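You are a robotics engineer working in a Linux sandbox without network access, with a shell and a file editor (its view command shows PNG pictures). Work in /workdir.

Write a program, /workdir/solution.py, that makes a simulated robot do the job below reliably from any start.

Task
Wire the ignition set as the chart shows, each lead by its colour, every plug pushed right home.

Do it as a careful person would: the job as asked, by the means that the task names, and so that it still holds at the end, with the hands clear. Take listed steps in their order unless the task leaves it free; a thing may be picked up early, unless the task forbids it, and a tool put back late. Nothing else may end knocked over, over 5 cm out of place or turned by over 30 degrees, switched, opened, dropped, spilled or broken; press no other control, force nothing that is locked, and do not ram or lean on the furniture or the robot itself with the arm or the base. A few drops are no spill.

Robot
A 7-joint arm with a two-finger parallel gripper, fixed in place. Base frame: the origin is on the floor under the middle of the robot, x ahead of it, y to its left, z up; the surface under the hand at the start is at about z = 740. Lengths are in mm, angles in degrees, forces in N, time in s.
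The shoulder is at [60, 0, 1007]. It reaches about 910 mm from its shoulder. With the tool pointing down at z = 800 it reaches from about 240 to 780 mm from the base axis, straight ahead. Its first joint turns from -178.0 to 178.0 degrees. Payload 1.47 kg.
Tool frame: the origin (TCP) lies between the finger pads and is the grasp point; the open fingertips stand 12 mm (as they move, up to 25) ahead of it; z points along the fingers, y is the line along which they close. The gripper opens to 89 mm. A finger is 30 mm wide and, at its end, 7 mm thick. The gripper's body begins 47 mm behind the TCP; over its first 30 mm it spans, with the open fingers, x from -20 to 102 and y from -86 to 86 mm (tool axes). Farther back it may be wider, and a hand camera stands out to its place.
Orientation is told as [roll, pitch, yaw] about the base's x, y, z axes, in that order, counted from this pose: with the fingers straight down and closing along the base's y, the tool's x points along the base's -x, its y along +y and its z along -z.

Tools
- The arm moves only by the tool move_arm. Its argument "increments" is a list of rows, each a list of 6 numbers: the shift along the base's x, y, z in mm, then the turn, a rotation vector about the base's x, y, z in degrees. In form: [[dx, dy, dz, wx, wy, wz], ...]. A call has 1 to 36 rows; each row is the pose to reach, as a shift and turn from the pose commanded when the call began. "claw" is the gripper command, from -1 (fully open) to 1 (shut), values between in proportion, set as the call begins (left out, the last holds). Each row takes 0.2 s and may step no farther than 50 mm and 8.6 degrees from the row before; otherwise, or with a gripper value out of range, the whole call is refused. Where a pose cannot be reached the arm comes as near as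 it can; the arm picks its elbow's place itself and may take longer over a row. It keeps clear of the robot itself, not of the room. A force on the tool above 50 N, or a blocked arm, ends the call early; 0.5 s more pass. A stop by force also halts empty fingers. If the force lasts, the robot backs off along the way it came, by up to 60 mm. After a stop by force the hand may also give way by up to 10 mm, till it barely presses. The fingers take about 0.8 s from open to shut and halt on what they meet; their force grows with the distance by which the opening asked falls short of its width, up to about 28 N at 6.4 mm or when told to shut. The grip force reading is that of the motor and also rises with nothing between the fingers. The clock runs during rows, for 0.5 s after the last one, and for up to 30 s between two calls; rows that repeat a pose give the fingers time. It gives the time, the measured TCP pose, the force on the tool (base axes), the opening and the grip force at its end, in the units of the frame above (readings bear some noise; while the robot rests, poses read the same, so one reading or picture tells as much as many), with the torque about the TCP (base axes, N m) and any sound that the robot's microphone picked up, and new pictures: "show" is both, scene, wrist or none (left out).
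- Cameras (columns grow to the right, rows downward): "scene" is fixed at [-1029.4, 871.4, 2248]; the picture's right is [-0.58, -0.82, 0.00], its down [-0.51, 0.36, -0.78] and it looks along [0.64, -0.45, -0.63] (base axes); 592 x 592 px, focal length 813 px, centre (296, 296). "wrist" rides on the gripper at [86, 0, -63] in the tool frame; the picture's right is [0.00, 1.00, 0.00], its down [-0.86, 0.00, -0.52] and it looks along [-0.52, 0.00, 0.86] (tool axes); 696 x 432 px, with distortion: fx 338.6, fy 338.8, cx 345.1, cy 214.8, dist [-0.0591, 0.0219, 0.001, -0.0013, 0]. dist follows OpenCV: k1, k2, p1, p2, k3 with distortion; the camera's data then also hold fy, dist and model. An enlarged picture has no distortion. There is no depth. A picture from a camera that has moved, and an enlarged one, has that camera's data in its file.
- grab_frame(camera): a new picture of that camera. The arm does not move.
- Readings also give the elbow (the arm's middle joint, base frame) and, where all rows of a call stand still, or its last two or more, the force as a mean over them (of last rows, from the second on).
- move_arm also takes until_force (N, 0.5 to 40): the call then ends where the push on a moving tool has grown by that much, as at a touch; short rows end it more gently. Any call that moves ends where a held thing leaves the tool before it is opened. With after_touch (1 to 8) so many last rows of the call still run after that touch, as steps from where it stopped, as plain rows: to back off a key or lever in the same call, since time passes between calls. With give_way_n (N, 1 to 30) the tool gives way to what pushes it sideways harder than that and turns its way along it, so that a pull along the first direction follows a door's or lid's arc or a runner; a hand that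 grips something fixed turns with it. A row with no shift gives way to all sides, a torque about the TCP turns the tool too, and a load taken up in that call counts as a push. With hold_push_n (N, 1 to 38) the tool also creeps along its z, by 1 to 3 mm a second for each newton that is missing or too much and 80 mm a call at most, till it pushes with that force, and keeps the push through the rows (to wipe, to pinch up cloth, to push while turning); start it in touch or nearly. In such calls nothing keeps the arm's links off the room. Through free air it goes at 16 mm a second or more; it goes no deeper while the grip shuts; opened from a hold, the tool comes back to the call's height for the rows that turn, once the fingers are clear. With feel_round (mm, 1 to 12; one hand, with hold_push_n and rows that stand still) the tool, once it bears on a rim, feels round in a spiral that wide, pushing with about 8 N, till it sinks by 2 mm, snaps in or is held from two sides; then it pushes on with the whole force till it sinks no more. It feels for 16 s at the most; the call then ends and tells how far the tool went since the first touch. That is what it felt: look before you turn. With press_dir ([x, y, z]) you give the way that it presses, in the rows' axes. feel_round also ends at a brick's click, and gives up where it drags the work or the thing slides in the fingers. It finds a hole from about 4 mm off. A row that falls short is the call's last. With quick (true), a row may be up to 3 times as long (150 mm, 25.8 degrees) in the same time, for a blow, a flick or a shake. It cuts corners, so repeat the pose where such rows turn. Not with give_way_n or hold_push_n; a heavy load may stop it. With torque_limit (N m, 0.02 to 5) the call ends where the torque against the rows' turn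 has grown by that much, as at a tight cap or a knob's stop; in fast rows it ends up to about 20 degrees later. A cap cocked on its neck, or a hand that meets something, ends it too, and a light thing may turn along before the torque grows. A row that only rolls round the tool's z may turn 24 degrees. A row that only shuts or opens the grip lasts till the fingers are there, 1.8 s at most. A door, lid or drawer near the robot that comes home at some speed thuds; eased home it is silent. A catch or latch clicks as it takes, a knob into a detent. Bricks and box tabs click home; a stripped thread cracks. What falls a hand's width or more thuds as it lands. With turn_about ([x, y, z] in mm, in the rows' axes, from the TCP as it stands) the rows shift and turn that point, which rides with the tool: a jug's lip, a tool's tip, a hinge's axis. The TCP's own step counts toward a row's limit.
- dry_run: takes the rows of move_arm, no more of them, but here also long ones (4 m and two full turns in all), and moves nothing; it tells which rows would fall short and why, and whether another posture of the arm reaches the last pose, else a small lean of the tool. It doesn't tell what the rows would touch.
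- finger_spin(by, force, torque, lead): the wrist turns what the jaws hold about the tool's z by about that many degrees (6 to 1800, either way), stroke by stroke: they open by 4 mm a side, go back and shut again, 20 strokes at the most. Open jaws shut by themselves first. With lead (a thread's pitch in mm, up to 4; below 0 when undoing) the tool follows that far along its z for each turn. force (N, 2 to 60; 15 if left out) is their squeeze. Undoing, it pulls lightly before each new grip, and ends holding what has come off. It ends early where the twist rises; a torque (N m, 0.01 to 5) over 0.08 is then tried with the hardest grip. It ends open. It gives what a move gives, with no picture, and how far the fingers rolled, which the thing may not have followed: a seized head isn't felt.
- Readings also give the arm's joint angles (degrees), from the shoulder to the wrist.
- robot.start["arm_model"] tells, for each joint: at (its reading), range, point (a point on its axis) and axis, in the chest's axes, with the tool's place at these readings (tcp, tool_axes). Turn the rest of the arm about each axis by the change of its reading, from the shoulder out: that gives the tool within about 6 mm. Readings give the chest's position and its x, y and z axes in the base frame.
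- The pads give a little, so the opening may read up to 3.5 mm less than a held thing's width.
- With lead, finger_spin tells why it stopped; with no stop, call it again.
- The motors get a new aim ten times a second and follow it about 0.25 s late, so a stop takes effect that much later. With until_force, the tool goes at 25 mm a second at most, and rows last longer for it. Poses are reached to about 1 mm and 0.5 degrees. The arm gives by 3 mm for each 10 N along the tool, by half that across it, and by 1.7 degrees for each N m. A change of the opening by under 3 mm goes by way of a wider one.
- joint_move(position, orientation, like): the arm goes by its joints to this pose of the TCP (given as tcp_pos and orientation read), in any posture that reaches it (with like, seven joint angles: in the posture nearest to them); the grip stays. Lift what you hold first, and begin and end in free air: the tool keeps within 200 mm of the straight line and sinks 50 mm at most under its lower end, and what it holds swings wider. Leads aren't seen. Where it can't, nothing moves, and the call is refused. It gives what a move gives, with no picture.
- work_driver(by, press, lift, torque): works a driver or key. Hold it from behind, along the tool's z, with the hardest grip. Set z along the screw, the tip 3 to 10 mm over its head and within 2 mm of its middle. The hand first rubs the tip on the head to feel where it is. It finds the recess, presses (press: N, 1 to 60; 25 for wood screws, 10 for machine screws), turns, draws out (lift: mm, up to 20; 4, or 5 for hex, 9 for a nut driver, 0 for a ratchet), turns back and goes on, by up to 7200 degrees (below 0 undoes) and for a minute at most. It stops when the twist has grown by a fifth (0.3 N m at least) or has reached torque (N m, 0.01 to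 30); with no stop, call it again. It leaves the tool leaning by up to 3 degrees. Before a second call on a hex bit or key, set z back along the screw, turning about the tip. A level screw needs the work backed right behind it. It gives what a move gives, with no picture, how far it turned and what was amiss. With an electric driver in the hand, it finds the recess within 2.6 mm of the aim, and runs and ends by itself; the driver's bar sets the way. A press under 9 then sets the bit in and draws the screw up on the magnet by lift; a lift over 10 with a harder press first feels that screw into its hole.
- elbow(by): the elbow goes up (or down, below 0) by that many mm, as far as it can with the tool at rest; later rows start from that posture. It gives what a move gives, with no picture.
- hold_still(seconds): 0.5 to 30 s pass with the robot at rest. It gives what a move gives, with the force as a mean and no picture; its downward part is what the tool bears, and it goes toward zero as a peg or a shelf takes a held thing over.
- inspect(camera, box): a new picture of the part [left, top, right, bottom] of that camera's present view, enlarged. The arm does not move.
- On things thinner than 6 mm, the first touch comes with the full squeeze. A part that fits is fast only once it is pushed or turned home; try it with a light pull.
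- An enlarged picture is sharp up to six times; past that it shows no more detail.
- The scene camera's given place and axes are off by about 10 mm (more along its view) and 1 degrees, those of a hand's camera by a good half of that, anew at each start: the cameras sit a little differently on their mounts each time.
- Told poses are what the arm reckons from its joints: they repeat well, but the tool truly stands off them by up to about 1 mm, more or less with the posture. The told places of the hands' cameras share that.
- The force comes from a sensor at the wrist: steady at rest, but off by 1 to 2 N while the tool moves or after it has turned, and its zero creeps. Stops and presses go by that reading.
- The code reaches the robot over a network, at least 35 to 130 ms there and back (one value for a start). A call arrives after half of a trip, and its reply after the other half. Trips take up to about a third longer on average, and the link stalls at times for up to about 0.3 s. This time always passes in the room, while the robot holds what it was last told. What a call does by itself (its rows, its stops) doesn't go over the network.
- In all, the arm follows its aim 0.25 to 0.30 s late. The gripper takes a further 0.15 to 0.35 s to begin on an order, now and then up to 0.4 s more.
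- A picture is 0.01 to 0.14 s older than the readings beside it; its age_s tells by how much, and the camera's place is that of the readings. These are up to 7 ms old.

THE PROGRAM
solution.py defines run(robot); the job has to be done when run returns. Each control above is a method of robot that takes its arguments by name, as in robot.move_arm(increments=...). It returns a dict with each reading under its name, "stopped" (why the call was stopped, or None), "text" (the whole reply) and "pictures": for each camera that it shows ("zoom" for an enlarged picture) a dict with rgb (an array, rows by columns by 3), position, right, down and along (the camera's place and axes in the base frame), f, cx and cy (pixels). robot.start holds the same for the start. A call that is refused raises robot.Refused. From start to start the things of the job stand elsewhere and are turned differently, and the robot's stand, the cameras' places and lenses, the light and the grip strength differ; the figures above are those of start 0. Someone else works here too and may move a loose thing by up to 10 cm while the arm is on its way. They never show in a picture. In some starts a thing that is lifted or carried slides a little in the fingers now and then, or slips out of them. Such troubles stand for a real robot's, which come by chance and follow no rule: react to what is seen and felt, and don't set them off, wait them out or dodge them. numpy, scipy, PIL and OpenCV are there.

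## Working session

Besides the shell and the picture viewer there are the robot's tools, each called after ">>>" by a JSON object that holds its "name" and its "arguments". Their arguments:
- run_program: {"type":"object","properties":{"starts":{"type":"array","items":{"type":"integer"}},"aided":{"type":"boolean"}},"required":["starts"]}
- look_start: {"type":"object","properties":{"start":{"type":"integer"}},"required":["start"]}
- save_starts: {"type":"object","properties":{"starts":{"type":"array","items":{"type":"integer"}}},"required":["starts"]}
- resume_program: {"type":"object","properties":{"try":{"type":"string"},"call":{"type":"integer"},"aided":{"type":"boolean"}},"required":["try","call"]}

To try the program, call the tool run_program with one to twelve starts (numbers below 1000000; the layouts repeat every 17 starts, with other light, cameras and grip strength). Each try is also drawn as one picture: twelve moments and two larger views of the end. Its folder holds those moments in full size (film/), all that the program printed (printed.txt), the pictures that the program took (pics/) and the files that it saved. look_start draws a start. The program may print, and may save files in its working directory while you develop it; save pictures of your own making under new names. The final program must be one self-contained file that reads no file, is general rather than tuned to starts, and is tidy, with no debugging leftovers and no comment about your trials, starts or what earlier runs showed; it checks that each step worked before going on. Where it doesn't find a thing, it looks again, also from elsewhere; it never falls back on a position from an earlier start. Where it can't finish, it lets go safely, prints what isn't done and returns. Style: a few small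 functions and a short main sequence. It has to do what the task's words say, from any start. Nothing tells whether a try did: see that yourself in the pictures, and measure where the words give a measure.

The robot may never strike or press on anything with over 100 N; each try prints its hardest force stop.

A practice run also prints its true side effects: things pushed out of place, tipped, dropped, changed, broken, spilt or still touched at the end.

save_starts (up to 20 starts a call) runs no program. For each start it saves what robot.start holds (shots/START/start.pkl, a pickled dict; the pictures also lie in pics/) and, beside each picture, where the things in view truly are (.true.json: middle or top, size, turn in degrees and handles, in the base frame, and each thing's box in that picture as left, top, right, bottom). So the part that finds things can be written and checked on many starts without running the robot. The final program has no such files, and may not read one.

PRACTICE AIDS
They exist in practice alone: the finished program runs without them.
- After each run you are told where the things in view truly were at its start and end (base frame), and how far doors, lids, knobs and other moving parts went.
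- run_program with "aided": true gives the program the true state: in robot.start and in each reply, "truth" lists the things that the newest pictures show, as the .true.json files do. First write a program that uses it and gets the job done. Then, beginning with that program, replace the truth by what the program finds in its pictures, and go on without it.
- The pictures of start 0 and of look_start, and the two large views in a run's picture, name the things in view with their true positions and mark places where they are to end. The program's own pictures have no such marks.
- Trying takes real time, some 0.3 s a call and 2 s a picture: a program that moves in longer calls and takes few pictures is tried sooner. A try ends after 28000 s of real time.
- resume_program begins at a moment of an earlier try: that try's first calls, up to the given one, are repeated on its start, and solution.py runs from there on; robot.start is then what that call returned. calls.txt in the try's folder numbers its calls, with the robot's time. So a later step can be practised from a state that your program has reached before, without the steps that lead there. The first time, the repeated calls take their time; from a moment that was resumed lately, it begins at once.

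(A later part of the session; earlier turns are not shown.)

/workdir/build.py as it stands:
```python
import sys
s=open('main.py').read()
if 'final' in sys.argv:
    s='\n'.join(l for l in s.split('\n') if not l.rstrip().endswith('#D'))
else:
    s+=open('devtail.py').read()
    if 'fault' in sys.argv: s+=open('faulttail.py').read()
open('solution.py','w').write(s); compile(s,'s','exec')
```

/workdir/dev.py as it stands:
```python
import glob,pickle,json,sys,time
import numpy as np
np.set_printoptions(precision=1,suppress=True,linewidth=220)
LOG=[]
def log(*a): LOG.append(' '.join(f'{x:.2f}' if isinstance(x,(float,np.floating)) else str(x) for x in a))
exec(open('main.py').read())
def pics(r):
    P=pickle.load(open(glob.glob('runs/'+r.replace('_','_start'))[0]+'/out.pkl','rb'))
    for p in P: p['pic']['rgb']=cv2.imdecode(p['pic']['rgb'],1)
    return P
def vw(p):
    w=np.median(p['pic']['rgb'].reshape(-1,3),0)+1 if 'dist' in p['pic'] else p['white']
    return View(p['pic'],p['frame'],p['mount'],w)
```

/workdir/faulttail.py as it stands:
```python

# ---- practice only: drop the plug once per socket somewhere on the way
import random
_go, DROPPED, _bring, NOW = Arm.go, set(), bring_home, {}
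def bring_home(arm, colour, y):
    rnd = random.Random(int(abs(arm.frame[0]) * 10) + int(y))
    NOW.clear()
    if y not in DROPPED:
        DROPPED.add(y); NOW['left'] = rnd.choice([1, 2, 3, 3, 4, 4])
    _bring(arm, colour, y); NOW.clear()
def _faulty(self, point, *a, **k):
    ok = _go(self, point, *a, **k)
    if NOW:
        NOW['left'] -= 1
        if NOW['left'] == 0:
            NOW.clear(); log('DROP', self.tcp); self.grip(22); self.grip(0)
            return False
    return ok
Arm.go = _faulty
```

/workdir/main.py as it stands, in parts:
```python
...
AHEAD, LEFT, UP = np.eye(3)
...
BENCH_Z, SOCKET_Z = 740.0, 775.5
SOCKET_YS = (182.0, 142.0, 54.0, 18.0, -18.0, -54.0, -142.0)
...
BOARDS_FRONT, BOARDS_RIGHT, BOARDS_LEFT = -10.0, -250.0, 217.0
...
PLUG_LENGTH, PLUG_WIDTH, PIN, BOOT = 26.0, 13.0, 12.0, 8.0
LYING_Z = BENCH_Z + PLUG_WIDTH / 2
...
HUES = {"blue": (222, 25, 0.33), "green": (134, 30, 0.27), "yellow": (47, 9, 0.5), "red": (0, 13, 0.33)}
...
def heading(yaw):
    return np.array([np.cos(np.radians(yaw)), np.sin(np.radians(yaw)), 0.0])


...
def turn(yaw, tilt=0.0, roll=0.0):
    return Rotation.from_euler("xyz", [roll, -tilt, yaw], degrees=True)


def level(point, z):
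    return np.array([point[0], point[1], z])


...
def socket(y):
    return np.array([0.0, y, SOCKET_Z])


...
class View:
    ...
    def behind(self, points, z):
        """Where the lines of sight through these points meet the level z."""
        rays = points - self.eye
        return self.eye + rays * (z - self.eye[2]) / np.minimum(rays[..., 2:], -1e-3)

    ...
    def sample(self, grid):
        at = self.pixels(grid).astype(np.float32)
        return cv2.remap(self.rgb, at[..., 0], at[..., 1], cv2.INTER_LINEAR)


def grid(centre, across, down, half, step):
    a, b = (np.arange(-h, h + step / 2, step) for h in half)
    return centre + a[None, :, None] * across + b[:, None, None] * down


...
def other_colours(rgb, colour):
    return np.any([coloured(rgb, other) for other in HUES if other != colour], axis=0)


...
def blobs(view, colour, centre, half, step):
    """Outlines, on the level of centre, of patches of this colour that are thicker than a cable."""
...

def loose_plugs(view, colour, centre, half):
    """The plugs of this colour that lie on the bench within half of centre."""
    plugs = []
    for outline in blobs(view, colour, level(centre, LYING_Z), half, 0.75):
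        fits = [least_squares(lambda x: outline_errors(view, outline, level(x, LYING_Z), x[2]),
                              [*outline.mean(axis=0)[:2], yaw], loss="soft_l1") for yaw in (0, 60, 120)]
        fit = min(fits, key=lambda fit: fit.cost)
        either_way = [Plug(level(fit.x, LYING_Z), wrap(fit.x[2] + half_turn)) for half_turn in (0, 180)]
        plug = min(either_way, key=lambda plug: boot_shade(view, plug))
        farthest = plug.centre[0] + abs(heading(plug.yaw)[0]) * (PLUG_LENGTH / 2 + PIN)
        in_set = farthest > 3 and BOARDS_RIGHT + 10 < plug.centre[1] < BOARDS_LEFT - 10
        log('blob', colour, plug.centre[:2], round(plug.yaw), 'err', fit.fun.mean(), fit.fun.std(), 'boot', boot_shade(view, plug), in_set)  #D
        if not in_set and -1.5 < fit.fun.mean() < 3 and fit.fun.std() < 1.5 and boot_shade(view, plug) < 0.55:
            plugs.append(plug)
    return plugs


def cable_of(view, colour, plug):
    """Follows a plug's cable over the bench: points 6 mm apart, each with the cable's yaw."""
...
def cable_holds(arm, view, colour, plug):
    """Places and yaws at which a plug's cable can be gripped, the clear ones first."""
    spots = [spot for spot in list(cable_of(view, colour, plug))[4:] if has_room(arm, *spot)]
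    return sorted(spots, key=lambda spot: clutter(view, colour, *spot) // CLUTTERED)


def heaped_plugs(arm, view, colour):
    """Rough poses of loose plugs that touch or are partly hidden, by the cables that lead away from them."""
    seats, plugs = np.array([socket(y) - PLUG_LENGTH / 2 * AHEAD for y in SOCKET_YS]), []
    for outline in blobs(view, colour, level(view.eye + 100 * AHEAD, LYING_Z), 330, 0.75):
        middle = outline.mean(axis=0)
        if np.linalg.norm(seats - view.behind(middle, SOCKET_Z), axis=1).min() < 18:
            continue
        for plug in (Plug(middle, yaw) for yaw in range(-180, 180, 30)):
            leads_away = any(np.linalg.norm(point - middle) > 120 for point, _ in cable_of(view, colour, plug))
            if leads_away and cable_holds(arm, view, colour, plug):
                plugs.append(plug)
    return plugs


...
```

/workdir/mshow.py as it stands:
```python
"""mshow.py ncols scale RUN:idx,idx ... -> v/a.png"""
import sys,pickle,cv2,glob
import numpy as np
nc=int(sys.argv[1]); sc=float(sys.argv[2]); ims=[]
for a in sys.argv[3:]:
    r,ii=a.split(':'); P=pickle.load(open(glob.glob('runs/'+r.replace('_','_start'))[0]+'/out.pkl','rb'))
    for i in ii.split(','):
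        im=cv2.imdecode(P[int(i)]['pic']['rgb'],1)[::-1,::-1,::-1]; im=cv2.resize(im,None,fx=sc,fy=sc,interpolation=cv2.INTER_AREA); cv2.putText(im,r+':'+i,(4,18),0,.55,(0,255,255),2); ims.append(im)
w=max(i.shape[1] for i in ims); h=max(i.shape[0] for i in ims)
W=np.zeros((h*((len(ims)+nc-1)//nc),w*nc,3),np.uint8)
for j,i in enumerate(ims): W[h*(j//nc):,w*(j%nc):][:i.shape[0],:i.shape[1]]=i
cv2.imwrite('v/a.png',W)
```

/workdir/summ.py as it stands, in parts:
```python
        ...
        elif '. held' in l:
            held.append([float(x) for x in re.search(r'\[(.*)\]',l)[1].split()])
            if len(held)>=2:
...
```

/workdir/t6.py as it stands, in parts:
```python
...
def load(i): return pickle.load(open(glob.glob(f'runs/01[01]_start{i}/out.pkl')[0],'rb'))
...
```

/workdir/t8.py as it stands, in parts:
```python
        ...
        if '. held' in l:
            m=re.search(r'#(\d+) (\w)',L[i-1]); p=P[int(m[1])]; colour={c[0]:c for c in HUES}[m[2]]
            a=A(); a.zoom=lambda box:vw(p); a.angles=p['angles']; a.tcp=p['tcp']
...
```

```bash
cd /workdir && grep 'grab_frame\|blob\|heap\|draw\|gap\|clutter' runs/019_start306/log.txt | sed -n '9,24p' | cut -c1-140; echo ...; grep -n -A3 'heap blue \[(' runs/019_start306/log.txt | cut -c1-140|head -12; grep -h 'gap .* 2[0-9]\.[0-9][0-9] ' runs/019_*/log.txt | head -5; python mshow.py 2 1.0 019_306:12,17,18,19
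```

```text
23 grab_frame #8 b[6.9 301.8 746. ] y1 t90 b[7.9 249.8 746. ] y1 t90
   . blob blue [6.6 300.1] -1 err 0.05 0.41 boot 0.37 False
   . blob blue [7.6 248.6] 2 err -0.00 0.18 boot 0.37 False
   . draw [-43.4 247.7 743. ] 2 [-60. -0.2 0. ] 0
35 grab_frame #9 b[6.9 301.8 746. ] y1 t90 b[-41.1 241.8 746. ] y-2 t90
   . blob blue [6.6 300.5] 1 err 0.04 0.34 boot 0.37 False
   . blob blue [-41.9 241.4] -2 err -0.25 0.19 boot 0.36 False
37 grab_frame #10 b[-41.1 241.8 746. ] y-2 t90 b[6.9 301.8 746. ] y1 t90
   . blob blue [-41.5 241.2] -1 err 0.83 0.50 boot 0.31 False
   . clutter 0
   . gap blue 142.00 24.13 -1.75 -1.29
58 grab_frame #14 b[6.9 299.8 746. ] y10 t90 b[-19.1 142.8 746. ] y-19 t90
   . blob blue [6. 299.1] 9 err 0.03 0.40 boot 0.33 False
   . blob blue [-19.7 142.7] -19 err -0.27 0.32 boot 0.42 True
60 grab_frame #15 b[6.9 299.8 746. ] y10 t90 b[-19.1 142.8 746. ] y-19 t90
   . blob blue [6.3 299.8] 8 err 1.02 0.49 boot 0.31 False
...
617:   . heap blue [(array([-145.3, 125.2]), -180), (array([-145.3, 125.2]), -150)]
618-465 t726 move_24 -> [-140.3 125.2 850.3] y180 t-0 F[-2 1 0] o88.4 J[1 -54 25 175 24 58 3] 
619-466 grab_frame #94 b[-12.1 142.8 776. ] y-0 t89 b[-27.1 144.8 746. ] y9 t90
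620-467 t728 move_2 claw=-1 -> [-140.3 125.2 850.3] y180 t-0 F[-2 1 0] o88.4 J[1 -54 25 175 24 58 3] 
--
640:   . heap blue [(array([-142.5, 124.8]), -180), (array([-142.5, 124.8]), -150)]
641-   . draw [-70.2 138.6 743. ] 12 [-50. 0. 0.] 5
642-481 t756 move_14 claw=0.48 -> [-71.2 139.6 850.3] y12 t-0 F[0 0 0] o22.9 J[-32 -44 54 162 42 56 154] 
643-482 t757 move_5 -> [-69.6 138.4 787.3] y12 t0 F[0 0 0] o22.9 J[-39 -29 67 164 47 37 153] 
   . gap blue 142.00 27.06 -1.81 -1.77
   . gap blue 54.00 28.78 -13.82 8.24
   . gap red 182.00 24.54 0.87 -8.16
   . gap blue 54.00 28.18 -6.24 1.31
   . gap red 182.00 26.40 -4.75 -1.70
```

View /workdir/v/a.png

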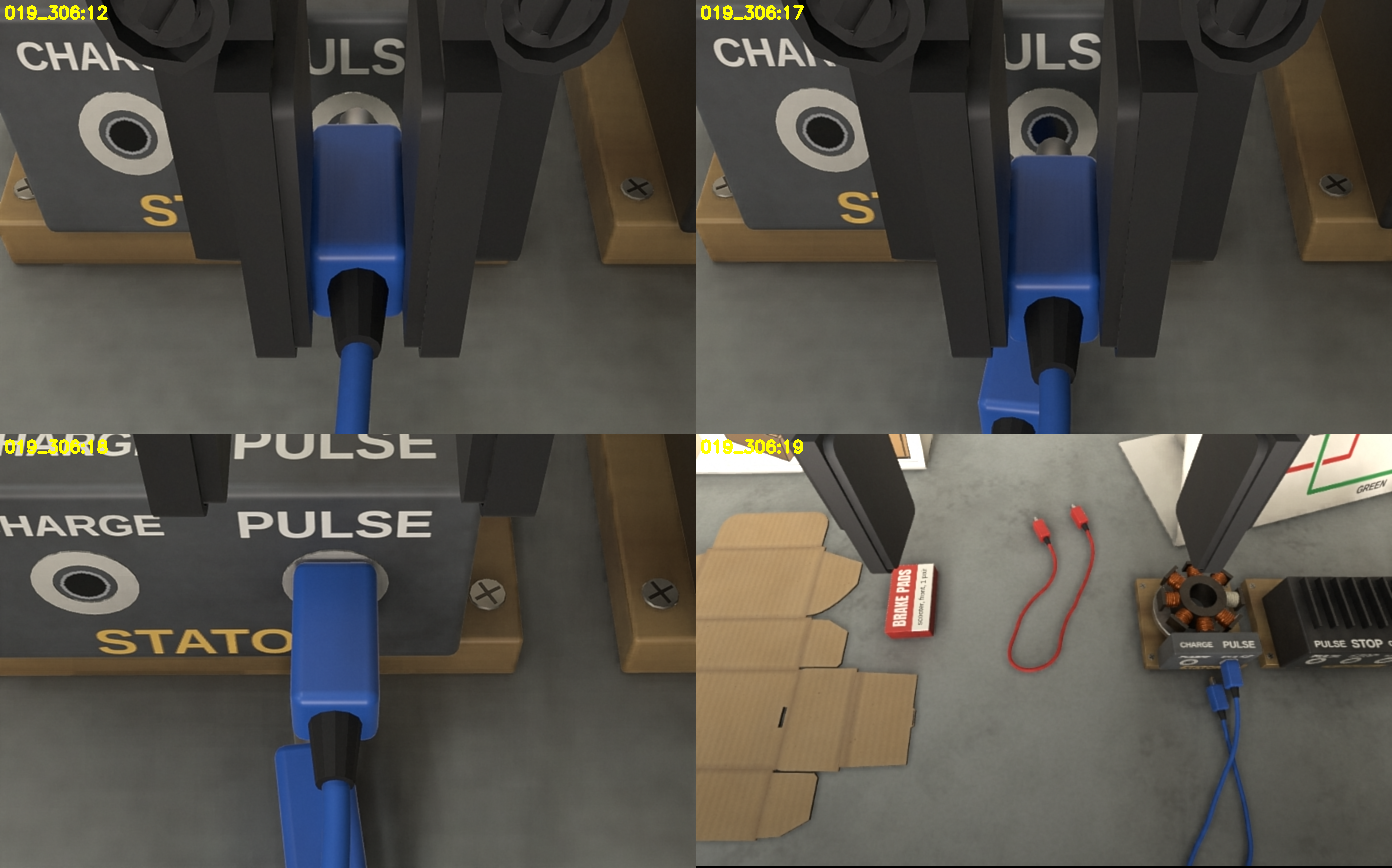

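```bash
cd /workdir && python - <<'E'
s=open('main.py').read()
def rep(a,b):
    global s
    assert s.count(a)==1,(s.count(a),a)
    s=s.replace(a,b)
rep('''def loose_plugs(view, colour, centre, half):''','''def is_seated(view, point):
    """Whether what appears at this point of the bench is a plug that sits in a socket."""
    seats = np.array([socket(y) - PLUG_LENGTH / 2 * AHEAD for y in SOCKET_YS])
    return np.linalg.norm(seats - view.behind(point, SOCKET_Z), axis=1).min() < 10


def loose_plugs(view, colour, centre, half):''')
rep('''        farthest = plug.centre[0] + abs(heading(plug.yaw)[0]) * (PLUG_LENGTH / 2 + PIN)
        in_set = farthest > 3 and BOARDS_RIGHT + 10 < plug.centre[1] < BOARDS_LEFT - 10
''','''        x, y, _ = plug.centre
        in_set = is_seated(view, plug.centre) or (x > BOARDS_FRONT and BOARDS_RIGHT + 10 < y < BOARDS_LEFT - 10)
''')
rep('''    seats, plugs = np.array([socket(y) - PLUG_LENGTH / 2 * AHEAD for y in SOCKET_YS]), []
    for outline in blobs(view, colour, level(view.eye + 100 * AHEAD, LYING_Z), 330, 0.75):
        middle = outline.mean(axis=0)
        if np.linalg.norm(seats - view.behind(middle, SOCKET_Z), axis=1).min() < 18:
            continue
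        for plug in (Plug(middle, yaw) for yaw in range(-180, 180, 30)):
            leads_away = any(np.linalg.norm(point - middle) > 120 for point, _ in cable_of(view, colour, plug))
            if leads_away and cable_holds(arm, view, colour, plug):
                plugs.append(plug)
    return plugs
''','''    def leads_away(plug):
        return any(np.linalg.norm(point - plug.centre) > 120 for point, _ in cable_of(view, colour, plug))

    outlines = blobs(view, colour, level(view.eye + 100 * AHEAD, LYING_Z), 330, 0.75)
    guesses = [Plug(outline.mean(axis=0), yaw) for outline in outlines for yaw in range(-180, 180, 30)]
    return [plug for plug in guesses
            if not is_seated(view, plug.centre) and leads_away(plug) and cable_holds(arm, view, colour, plug)]
''')
open('main.py','w').write(s)
E
cat > t10.py <<'E'
from dev import *
# strict detector on all saved wide pictures after the survey: false plugs (no loose true plug within 8 mm)
n=bad=0
for d in sorted(glob.glob('runs/019_start*'))+sorted(glob.glob('runs/018_start1*')):
    r=d[5:].replace('start',''); P=pics(r)
    for i,p in enumerate(P):
        if i>7 and 'dist' in p['pic']:
            v=vw(p); far=p['tcp'][2]>900
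            for c in HUES:
                for g in loose_plugs(v,c,v.eye+100*AHEAD if far else p['tcp'],330 if far else 60):
                    n+=1
                    T=[t[1] for t in p['truth'] if t[0]==c and t[1][2]<768]
                    if min([np.linalg.norm((g.centre-t)[:2]) for t in T]+[999])>8 and g.centre[0]<200: bad+=1; print(r,i,c,g.centre[:2],round(g.yaw))
print(n,bad)
E
timeout 550 python t10.py | tail -20; python build.py fault
```

```text
379 0
```

>>> {"name": "run_program", "arguments": {"starts": [306,309,311,317], "aided": true}}

```text
start 306: the program ran to its end; ended at 1961 s after 1189 calls; force stops 0; side effects: none; picture: runs/020_start306/film.png
truly, at the start (base frame, mm): red lead middle [480.0, 258.0, 743.0]; red plug middle [578.0, 273.0, 746.0], turned -67.0 degrees; red plug middle [599.0, 225.0, 746.0], turned -67.0 degrees; blue lead middle [285.0, 221.0, 743.0]; blue plug middle [401.0, 249.0, 746.0], turned -89.0 degrees; blue plug middle [402.0, 197.0, 746.0], turned -89.0 degrees; yellow lead middle [327.0, -418.0, 743.0]; yellow plug middle [444.0, -394.0, 746.0], turned -91.0 degrees; yellow plug middle [443.0, -446.0, 746.0], turned -91.0 degrees; green lead middle [343.0, -306.0, 745.0]; green plug middle [491.0, -316.0, 746.0], turned -97.0 degrees; wiring chart middle [708.0, -67.0, 873.0], turned -73.0 degrees
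truly, at the end (base frame, mm): red lead middle [294.0, 22.0, 764.0]; red plug middle [382.0, -70.0, 776.0], turned -90.0 degrees; red plug middle [382.0, 130.0, 776.0], turned -89.0 degrees; blue lead middle [276.0, 38.0, 757.0]; blue plug middle [381.0, 2.0, 777.0], turned -90.0 degrees; blue plug middle [382.0, 90.0, 776.0], turned -90.0 degrees; yellow lead middle [358.0, -159.0, 768.0]; yellow plug middle [358.0, -81.0, 753.0], turned 78.0 degrees; yellow plug middle [377.0, -107.0, 776.0], turned -87.0 degrees; green lead middle [330.0, -167.0, 753.0]; green plug middle [381.0, -34.0, 775.0], turned -89.0 degrees; wiring chart middle [708.0, -67.0, 873.0], turned -73.0 degrees
truly, parts that move: brown mailer right inner wall turns from 90 (shut) to 0 (open) degrees: -0 at the start, -0 to -0 on the way, -0 at the end; brown mailer right wall top turns from 90 (shut) to 0 (open) degrees: -0 at the start, -0 to -0 on the way, -0 at the end; brown mailer right outer wall turns from 90 (shut) to 0 (open) degrees: -0 at the start, -0 to -0 on the way, -0 at the end; brown mailer right back ear turns from 90 (shut) to 0 (open) degrees: 0 at the start, 0 to 0 on the way, 0 at the end; brown mailer right front ear turns from 90 (shut) to 0 (open) degrees: -0 at the start, -0 to -0 on the way, -0 at the end
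Not done: no yellow plug is home in socket 7 from the left.
Not done: no yellow plug is home in socket 6 from the left.

start 309: the program ran to its end; ended at 1070 s after 669 calls; force stops 0; side effects: none; picture: runs/020_start309/film.png
truly, at the start (base frame, mm): red lead middle [536.0, 316.0, 743.0]; red plug middle [647.0, 355.0, 746.0], turned -79.0 degrees; red plug middle [657.0, 304.0, 746.0], turned -79.0 degrees; blue lead middle [324.0, 259.0, 743.0]; blue plug middle [422.0, 328.0, 746.0], turned -67.0 degrees; blue plug middle [442.0, 280.0, 747.0], turned -67.0 degrees; yellow lead middle [345.0, -267.0, 743.0]; yellow plug middle [464.0, -282.0, 746.0], turned -110.0 degrees; yellow plug middle [446.0, -331.0, 746.0], turned -110.0 degrees; green lead middle [397.0, -228.0, 747.0]; green plug middle [549.0, -273.0, 746.0], turned -97.0 degrees
truly, at the end (base frame, mm): red lead middle [341.0, 132.0, 762.0]; red plug middle [432.0, 30.0, 776.0], turned -90.0 degrees; red plug middle [432.0, 230.0, 776.0], turned -90.0 degrees; blue lead middle [326.0, 134.0, 760.0]; blue plug middle [431.0, 102.0, 777.0], turned -90.0 degrees; blue plug middle [432.0, 190.0, 776.0], turned -90.0 degrees; yellow lead middle [321.0, -57.0, 769.0]; yellow plug middle [431.0, -6.0, 775.0], turned -9.0 degrees; yellow plug middle [432.0, -94.0, 776.0], turned -161.0 degrees; green lead middle [374.0, -68.0, 758.0]; green plug middle [432.0, 66.0, 776.0], turned -90.0 degrees; wiring chart middle [702.0, -2.0, 873.0], turned -93.0 degrees
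truly, parts that move: brown mailer right inner wall turns from 90 (shut) to 0 (open) degrees: -0 at the start, -0 to -0 on the way, -0 at the end; brown mailer right wall top turns from 90 (shut) to 0 (open) degrees: -0 at the start, -0 to -0 on the way, -0 at the end; brown mailer right outer wall turns from 90 (shut) to 0 (open) degrees: -0 at the start, -0 to -0 on the way, -0 at the end; brown mailer right back ear turns from 90 (shut) to 0 (open) degrees: 0 at the start, 0 to 0 on the way, 0 at the end; brown mailer right front ear turns from 90 (shut) to 0 (open) degrees: -0 at the start, -0 to -0 on the way, -0 at the end

start 311: the program did not end by itself; ended at 492 s after 300 calls; force stops 0; side effects: the physics blew up; pressed on the robot itself with the arm or base; picture: runs/020_start311/film.png
truly, at the start (base frame, mm): red lead middle [136.0, 736.0, 743.0]; red plug middle [240.0, 796.0, 746.0], turned -72.0 degrees; red plug middle [256.0, 746.0, 746.0], turned -72.0 degrees; blue lead middle [17.0, 523.0, 743.0]; blue plug middle [99.0, 610.0, 746.0], turned -56.0 degrees; blue plug middle [128.0, 567.0, 746.0], turned -56.0 degrees; yellow lead middle [501.0, 15.0, 743.0]; yellow plug middle [561.0, 118.0, 746.0], turned -43.0 degrees; yellow plug middle [600.0, 83.0, 746.0], turned -43.0 degrees; green lead middle [451.0, 150.0, 745.0]; green plug middle [567.0, 226.0, 746.0], turned -38.0 degrees
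truly, parts that move: brown mailer right inner wall turns from 90 (shut) to 0 (open) degrees: -0 at the start, -0 to -0 on the way, -0 at the end; brown mailer right wall top turns from 90 (shut) to 0 (open) degrees: -0 at the start, -0 to -0 on the way, -0 at the end; brown mailer right outer wall turns from 90 (shut) to 0 (open) degrees: -0 at the start, -0 to -0 on the way, -0 at the end; brown mailer right back ear turns from 90 (shut) to 0 (open) degrees: 0 at the start, 0 to 0 on the way, 0 at the end; brown mailer right front ear turns from 90 (shut) to 0 (open) degrees: -0 at the start, -0 to -0 on the way, -0 at the end; brown mailer right lid wing turns from 90 (shut) to 0 (open) degrees: 0 at the start, 0 to 0 on the way, 0 at the end

start 317: the program ran to its end; ended at 1475 s after 862 calls; force stops 0; side effects: none; picture: runs/020_start317/film.png
truly, at the start (base frame, mm): red lead middle [402.0, 373.0, 743.0]; red plug middle [504.0, 425.0, 746.0], turned -78.0 degrees; red plug middle [527.0, 376.0, 746.0], turned -79.0 degrees; blue lead middle [395.0, 321.0, 743.0]; blue plug middle [529.0, 296.0, 746.0], turned -108.0 degrees; blue plug middle [471.0, 256.0, 746.0], turned -101.0 degrees; yellow lead middle [660.0, -247.0, 743.0]; yellow plug middle [783.0, -249.0, 746.0], turned -128.0 degrees; yellow plug middle [751.0, -290.0, 746.0], turned -128.0 degrees; green lead middle [483.0, -208.0, 745.0]; green plug middle [624.0, -216.0, 746.0], turned -88.0 degrees
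truly, at the end (base frame, mm): red lead middle [458.0, 167.0, 761.0]; red plug middle [532.0, 30.0, 776.0], turned -90.0 degrees; red plug middle [529.0, 229.0, 777.0], turned -88.0 degrees; blue lead middle [435.0, 135.0, 759.0]; blue plug middle [531.0, 103.0, 776.0], turned -92.0 degrees; blue plug middle [532.0, 190.0, 776.0], turned -90.0 degrees; yellow lead middle [428.0, -43.0, 760.0]; yellow plug middle [531.0, -94.0, 776.0], turned -90.0 degrees; yellow plug middle [532.0, -6.0, 776.0], turned -90.0 degrees; green lead middle [478.0, -63.0, 757.0]; green plug middle [532.0, 66.0, 776.0], turned -90.0 degrees; wiring chart middle [838.0, 63.0, 873.0], turned -103.0 degrees
truly, parts that move: brown mailer right inner wall turns from 90 (shut) to 0 (open) degrees: -0 at the start, -0 to -0 on the way, -0 at the end; brown mailer right back ear turns from 90 (shut) to 0 (open) degrees: 0 at the start, 0 to 0 on the way, 0 at the end; brown mailer right wall top turns from 90 (shut) to 0 (open) degrees: -0 at the start, -0 to -0 on the way, -0 at the end; brown mailer right outer wall turns from 90 (shut) to 0 (open) degrees: -0 at the start, -0 to -0 on the way, -0 at the end; brown mailer right front ear turns from 90 (shut) to 0 (open) degrees: -0 at the start, -0 to -0 on the way, -0 at the end
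```

```bash
cd /workdir
python summ.py 020 2>&1 | cut -c1-1500; ls runs/020_start311; tail -5 runs/020_start311/calls.txt; tail -22 runs/020_start311/log.txt | cut -c1-260
```

```text
306 J D P |DROP-75.5@45 o0.0@47 P ok P(c76) |DROP-44.7@88 o0.0@90 D o2.9@103 P SLID[-1.3, -1.3]@122 MISS[-18.1 54.6 796.4]@124 ok D D P |DROP-34.3@174 P ok P |DROP-33.3@225 o0.0@227 D P(c209) D D P ok P |DROP-44.8@320 o0.0@322 D o2.9@335 D o2.9@352 P(c335) D o2.9@377 D o2.9@402 J H0 H4 J H0 H2 D o2.9@447 J H0 H2 P(c163) J H0 H1 D o2.9@498 D D D P |DROP-75.2@550 o0.0@552 P ok P |DROP-74.5@592 o0.0@594 P(c51) MISS[-13.8 -17.4 800.3]@618 o0.0@620 o0.0@622 P(c58) MISS[-21.8 -17.7 800.1]@646 o0.0@648 o0.0@650 P MISS[-21.5 -17.7 795.2]@674 o0.0@676 o0.0@678 P MISS[-21.4 -17.6 796.8]@702 o0.0@704 o0.0@706 J D D o2.9@737 J P ok H2 P(c296) pop@811 SLID[17.4, 2.2]@816 MISS[-22.9 -53.2 802.7]@818 MISS[-18.7 -53.7 804.4]@820 MISS[-17.6 -53.8 804.6]@823 MISS[-15.5 -53.5 805. ]@826 D(c97) D(c31) D(c206) J J J D(c223) J D(c208) D(c227) D(c224) J J J | gaps 26 -0.92 25.62 Not done: no yellow plug is home in socket 7 from the left.
Not done: no yellow plug is home in socket 6 from the left.
309 J D P |DROP-34.5@50 o0.0@52 D P ok P |DROP-75.1@104 o0.0@106 D o2.9@119 P MISS[-21.6 54.8 795.9]@140 ok D P |DROP-34.7@178 D P SLID[1.0, 1.6]@216 ok J P |DROP-75.2@239 o0.0@241 P ok P |DROP-34.1@284 o0.0@286 D D o2.9@305 P(c200) D P(c18) pop@347 SLID[13.2, 26.4]@351 D SHORT@378 D o5.5@385 D P(c190) D P(c206) D SHORT@440 D SHORT@446 P(c159) MISS[-18.3 -53.3 800.2]@463 ok D D P |DROP-74.7@510 o0.0@512 P ok P |DROP-74.5@551 o0.0@553 P ok J P(c169) MISS[-16. -141.5 797. ]@623 MISS[-16. -141.5 797.2]@626 MISS[-16. -141.4 797.1]@629 ok | gaps 22 -0.65 3.35 
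Traceback (most recent call last):
  File "/workdir/summ.py", line 3, in <module>
    L=open(d+'/log.txt').read().split('\n'); out=[]; held=[]; gaps=[]; n=0
      ~~~~^^^^^^^^^^^^^^
FileNotFoundError: [Errno 2] No such file or directory: 'runs/020_start311/log.txt'
calls.txt
film
film.png
pics
printed.txt
solution.py
296 481.7 s move_arm
297 488.0 s move_arm
298 488.1 s inspect
299 489.6 s move_arm
300 492.2 s move_armtail: cannot open 'runs/020_start311/log.txt' for reading: No such file or directory
```

View /workdir/runs/020_start311/film.png

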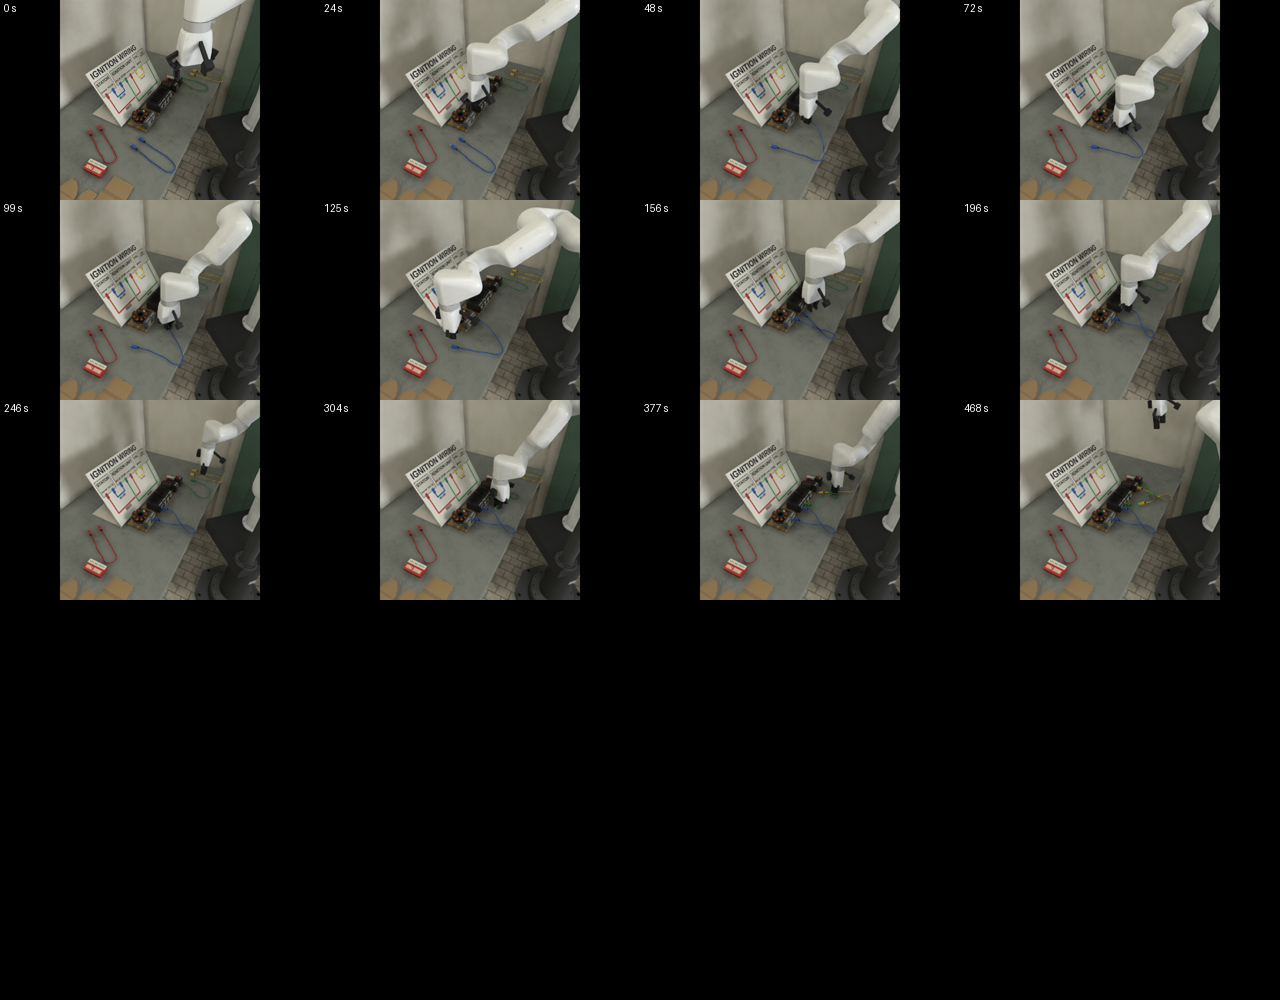

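```bash
cd /workdir && cat runs/020_start311/printed.txt | tail -5 | cut -c1-300; ls runs/020_start311/pics | tail -4; tail -22 runs/020_start311/calls.txt | tr '\n' ';'
```

```text
337_wrist.json
337_wrist.png
342_zoom.json
342_zoom.png
279 455.6 s move_arm;280 456.6 s move_arm;281 458.6 s move_arm;282 459.9 s move_arm;283 461.0 s move_arm;284 462.2 s move_arm;285 462.3 s inspect;286 464.4 s move_arm;287 466.8 s move_arm;288 468.4 s move_arm;289 470.7 s joint_move;290 472.2 s move_arm;291 472.3 s grab_frame;292 475.1 s move_arm;293 475.2 s grab_frame;294 477.4 s move_arm;295 479.1 s move_arm;296 481.7 s move_arm;297 488.0 s move_arm;298 488.1 s inspect;299 489.6 s move_arm;300 492.2 s move_arm;
```

```bash
cd /workdir && python - <<'E'
import cv2,json
d='runs/020_start311/pics/'
a=cv2.imread(d+'337_wrist.png')[::-1,::-1]; b=cv2.imread(d+'342_zoom.png')[::-1,::-1]
b=cv2.resize(b,(int(b.shape[1]*432/b.shape[0]),432))
cv2.imwrite('v/a.png',cv2.hconcat([a,b])); print(open(d+'342_zoom.json').read()[:400])
E
```

```text
{"position": [311.8, 203.2, 832.0], "right": [-0.9999, -0.0132, 0.0012], "down": [-0.0107, 0.8528, 0.5221], "along": [-0.0079, 0.522, -0.8529], "f": 847.1, "cx": 334.7, "cy": -50.6, "age_s": 0.032}
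```

View /workdir/v/a.png

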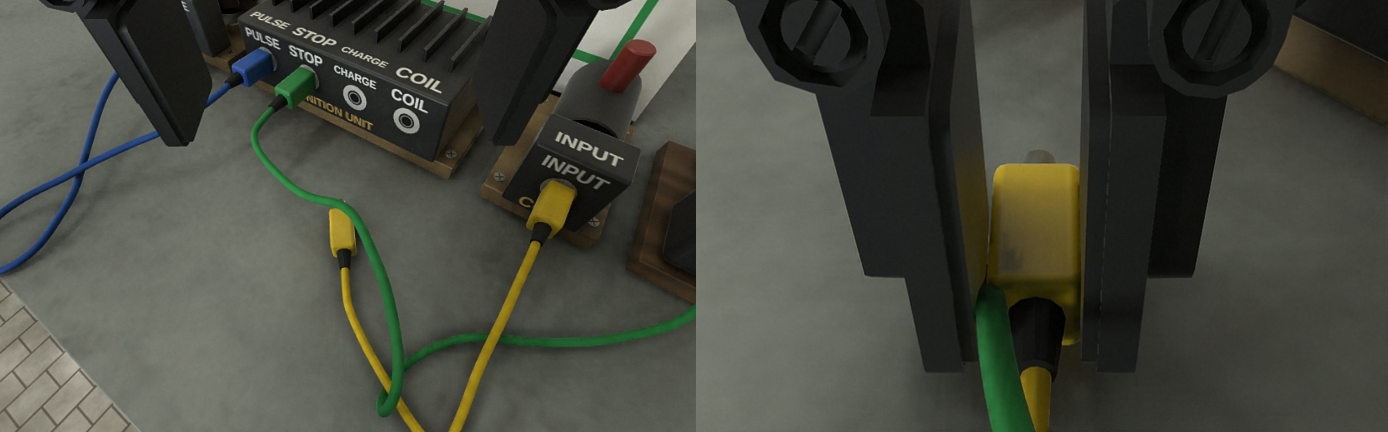

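```bash
cd /workdir; sed -i "s|    L=open(d+'/log.txt')|    if not glob.glob(d+'/log.txt'): continue\n    L=open(d+'/log.txt')|" summ.py; python summ.py 020 | tail -1 | cut -c1-1300; grep -B1 'gap red 182' runs/020_start317/log.txt | grep -v '^--' | paste - - | cut -c1-120; tail -8 runs/020_start317/log.txt | cut -c1-170
```

```text
317 J P |DROP-78.1@32 o0.0@34 P ok P |DROP-33.5@77 o0.0@79 D P ok D D P |DROP-74.7@157 o0.0@159 J D P ok J D D D P |DROP-79.8@251 o0.0@253 P ok P |DROP-44.5@294 o0.0@296 J P(c16) P(c33) D P(c212) D J P(c318) pop@380 J D o2.8@400 H0 H2 H0 H2 D o2.8@440 H0 H3 P(c539) H0 H3 D P SLID[-4.1, -2.2]@508 |DROP-34.3@509 o0.0@511 P(c252) MISS[-16. 181.6 801.9]@533 MISS[-13.9 181.5 800.7]@536 MISS[-13.7 182. 800.9]@539 P |DROP-75.@558 o0.0@560 P SLID[-6.7, -7.4]@580 J P o15.5@603 D P ok H0 H2 H0 H2 D o2.8@703 H0 H3 J H0 H4 D o4.8@745 P(c144) o13.6@760 ok J P(c103) J H2 D P SLID[2.9, -1.3]@832 ok | gaps 22 -1.14 27.63 
544 inspect #104 r[-14.5 181.4 777. ] y-0 t86	   . gap red 182.00 0.57 -0.26 -0.04
666 inspect #129 r[-14.5 180.4 777. ] y2 t87	   . gap red 182.00 1.09 0.24 -0.54
860 inspect #177 r[-14.5 180.4 777. ] y2 t88	   . gap red 182.00 0.62 -0.27 -0.27
857 inspect #176 b[-11.6 141.4 776. ] y-0 t91
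   . gap blue 142.00 -0.65 -0.54 0.50
858 t1472 move_2 -> [-20. 142.4 860. ] y-0 t-0 F[0 0 -1] o23.2 J[-91 -43 103 115 48 63 170] 
859 t1473 move_2 -> [-19.7 182.5 859.1] y0 t-0 F[0 0 0] o23.2 J[-90 -45 105 111 49 65 174] 
860 inspect #177 r[-14.5 180.4 777. ] y2 t88
   . gap red 182.00 0.62 -0.27 -0.27
861 t1475 move_7 claw=-1 -> [-60.3 -0.4 950.5] y0 t10 F[0 0 0] o88.8 J[-70 -41 67 134 44 62 153] 
862 grab_frame #178 g[-11.6 17.4 776. ] y-0 t90 r[-11.7 -18.6 776. ] y-0 t89
```

```bash
cd /workdir && grep '^\(312\|31[0-9]\|32[6-9]\|36[0-9]\|616\|644\|672\) \(inspect\|grab\)' runs/020_start306/log.txt | cut -c1-90; grep 'inspect' runs/020_start306/log.txt | awk '$1>600 && $1<680' | cut -c1-80
```

```text
311 grab_frame #59 y[-28.1 -339.2 746. ] y-31 t90 y[-12.1 -141.2 776. ] y-0 t89
316 inspect #60 y[-29.1 -340.2 747. ] y-28 t90
327 inspect #61 g[-12.1 18.8 776. ] y-0 t90
361 grab_frame #67 y[-12.1 -141.2 776. ] y-0 t90 y[-65.1 -128.2 750. ] y23 t73
616 inspect #119 r[-57.1 -17.2 787. ] y-0 t90
644 inspect #125 r[-43.1 -18.2 792. ] y-1 t70
672 inspect #131 r[-43.1 -18.2 797. ] y-0 t70
611 inspect #118 r[-88.1 -6.2 747. ] y-38 t90
616 inspect #119 r[-57.1 -17.2 787. ] y-0 t90
627 inspect #120 g[-13.1 18.8 775. ] y-0 t93
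639 inspect #124 r[-45.1 -15.2 751. ] y-24 t70
644 inspect #125 r[-43.1 -18.2 792. ] y-1 t70
655 inspect #126 g[-13.1 18.8 775. ] y-0 t93
667 inspect #130 r[-41.1 -17.2 751. ] y-23 t71
672 inspect #131 r[-43.1 -18.2 797. ] y-0 t70
```

```bash
cd /workdir && python mshow.py 3 0.66 020_306:67,117,118,119,124,125
```

```text
(no output)
```

View /workdir/v/a.png

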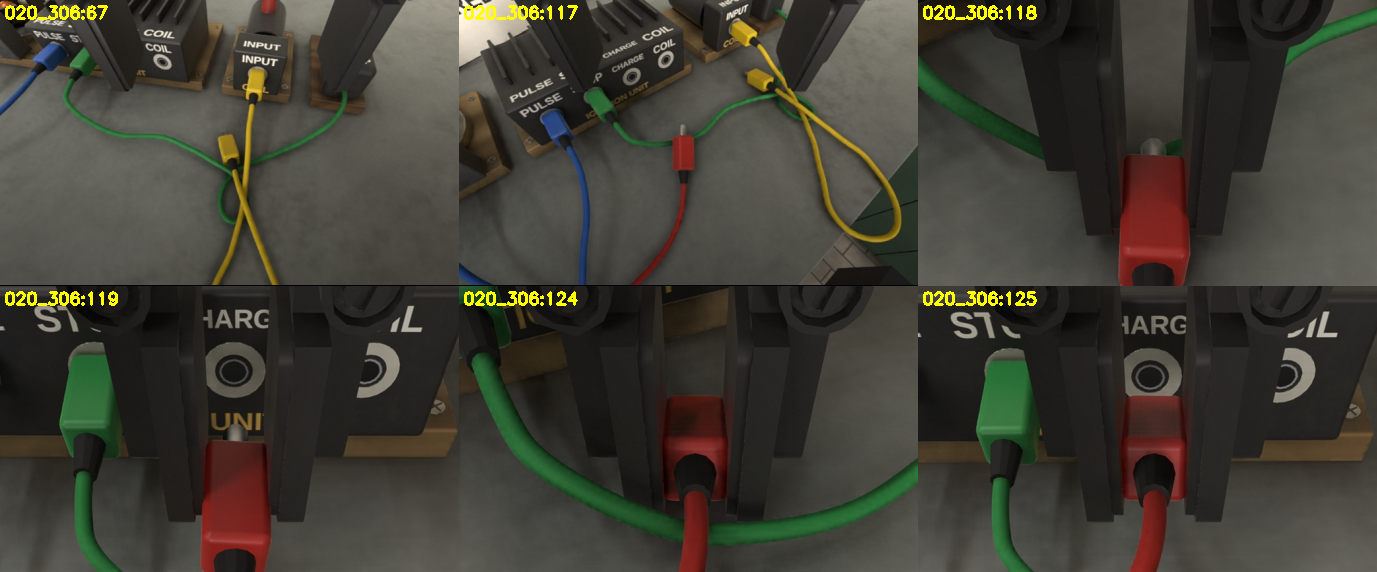

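```bash
cd /workdir
cat > t11.py <<'E'
from dev import *
import re
rows=[]
for d in sorted(glob.glob('runs/01[5689]_start*')+glob.glob('runs/020_start*')):
    if not glob.glob(d+'/log.txt'): continue
    r=d[5:].replace('start',''); P=pickle.load(open(d+'/out.pkl','rb')); L=open(d+'/log.txt').read().split('\n')
    for i,l in enumerate(L):
        if '. held' in l:
            m=re.search(r'#(\d+) (\w)',L[i-1]); p=P[int(m[1])]; p['pic']['rgb']=cv2.imdecode(p['pic']['rgb'],1)
            t=min(p['truth'],key=lambda t:np.linalg.norm(t[1]-p['tcp']+20*UP)); colour=t[0]; v=vw(p); yaw=p['angles'][0]
            pl=grid(p['tcp']-20*UP,heading(yaw),heading(yaw+90),(45,10),0.1); rgb=v.sample(pl)
            rear,front=[float(x) for x in re.search(r'\[(.*)\]',l)[1].split()]
            oth=other_colours(rgb,colour); a,b=int((rear+45)*10),int((front+45)*10)
            rel=turn(-yaw).apply(t[1]-p['tcp'])
            nxt=' '.join(L[i+1:i+7]); res='ok' if re.search(r'push [^\n]*?snap',nxt) and 'None' not in nxt else 'miss' if 'push' in nxt else '-'
            rows.append((r,int(m[1]),p['tcp'][2],rear,front,oth[20:-20,a:b].sum()/100,rel[0],rel[2],t[3]-90,res))
pickle.dump(rows,open('held.pkl','wb'))
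f=lambda x:f"{x[0]}:{x[1]} z{x[2]:.0f} rear{x[3]:.1f} front{x[4]:.1f} len{x[4]-x[3]:.1f} oth{x[5]:.0f} dx{x[6]:.0f} dz{x[7]:.0f} t{x[8]} {x[9]}"
print(len(rows)); print('PINCH'); [print(f(x)) for x in sorted(rows,key=lambda x:-x[5])[:8]]
print('ODD'); [print(f(x)) for x in rows if x[2]>800 and (abs(x[8])>6 or abs(x[6]-5)>3)]
G=np.array([[x[4],x[4]-x[3],x[7]] for x in rows if abs(x[8])<=3 and abs(x[6]-5)<=2])
for lo,hi in((-30,-22),(-22,-17.5),(-17.5,0)):
    g=G[(G[:,2]>lo)&(G[:,2]<=hi)]; print(lo,hi,len(g),np.percentile(g,[0,2,50,98,100],axis=0).T[:2] if len(g) else '')
E
python t11.py
```

```text
494
PINCH
020_306:162 z771 rear-30.9 front18.6 len49.5 oth38 dx4 dz-21 t-15 -
020_317:154 z771 rear-12.7 front18.0 len30.7 oth1 dx3 dz-23 t-5 -
018_135:23 z770 rear-10.6 front18.9 len29.5 oth0 dx6 dz-24 t0 -
018_204:17 z771 rear-9.7 front19.5 len29.2 oth0 dx6 dz-24 t0 -
016_105:29 z771 rear-10.3 front18.9 len29.2 oth0 dx5 dz-24 t0 -
016_102:17 z771 rear-11.3 front18.2 len29.5 oth0 dx5 dz-24 t0 -
020_306:118 z771 rear-26.3 front2.6 len28.9 oth0 dx-12 dz-24 t0 -
015_2:33 z812 rear-6.6 front24.7 len31.3 oth0 dx3 dz-20 t0 ok
ODD
015_1:39 z812 rear-9.5 front25.6 len35.1 oth0 dx8 dz-21 t12 miss
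019_301:29 z812 rear-8.8 front22.2 len31.0 oth0 dx2 dz-20 t0 ok
019_301:80 z812 rear-10.7 front16.9 len27.6 oth0 dx2 dz-22 t-7 miss
019_302:39 z812 rear-11.5 front20.7 len32.2 oth0 dx1 dz-20 t4 ok
019_302:81 z812 rear-10.4 front17.3 len27.7 oth0 dx2 dz-22 t-7 miss
020_306:119 z811 rear-26.6 front2.0 len28.6 oth0 dx-12 dz-24 t0 miss
020_306:125 z812 rear-13.2 front16.3 len29.5 oth0 dx2 dz-20 t-20 miss
020_306:131 z812 rear-9.2 front23.1 len32.3 oth0 dx1 dz-16 t-20 miss
020_306:137 z812 rear-8.5 front24.0 len32.5 oth0 dx2 dz-16 t-19 miss
020_306:163 z812 rear-13.5 front20.8 len34.3 oth0 dx4 dz-21 t-15 miss
020_309:85 z812 rear-10.0 front18.0 len28.0 oth0 dx2 dz-23 t-3 miss
020_309:117 z812 rear-13.3 front16.9 len30.2 oth0 dx-3 dz-21 t0 miss
020_317:103 z812 rear-14.0 front12.8 len26.8 oth0 dx-0 dz-23 t-8 miss
-30 -22 44 [[16.9 17.1 18.7 20.3 20.8]
 [27.8 28.  29.5 33.  48.3]]
-22 -17.5 376 [[22.  22.9 24.7 26.8 27.6]
 [29.7 30.6 32.  36.7 38. ]]
-17.5 0 0 
```

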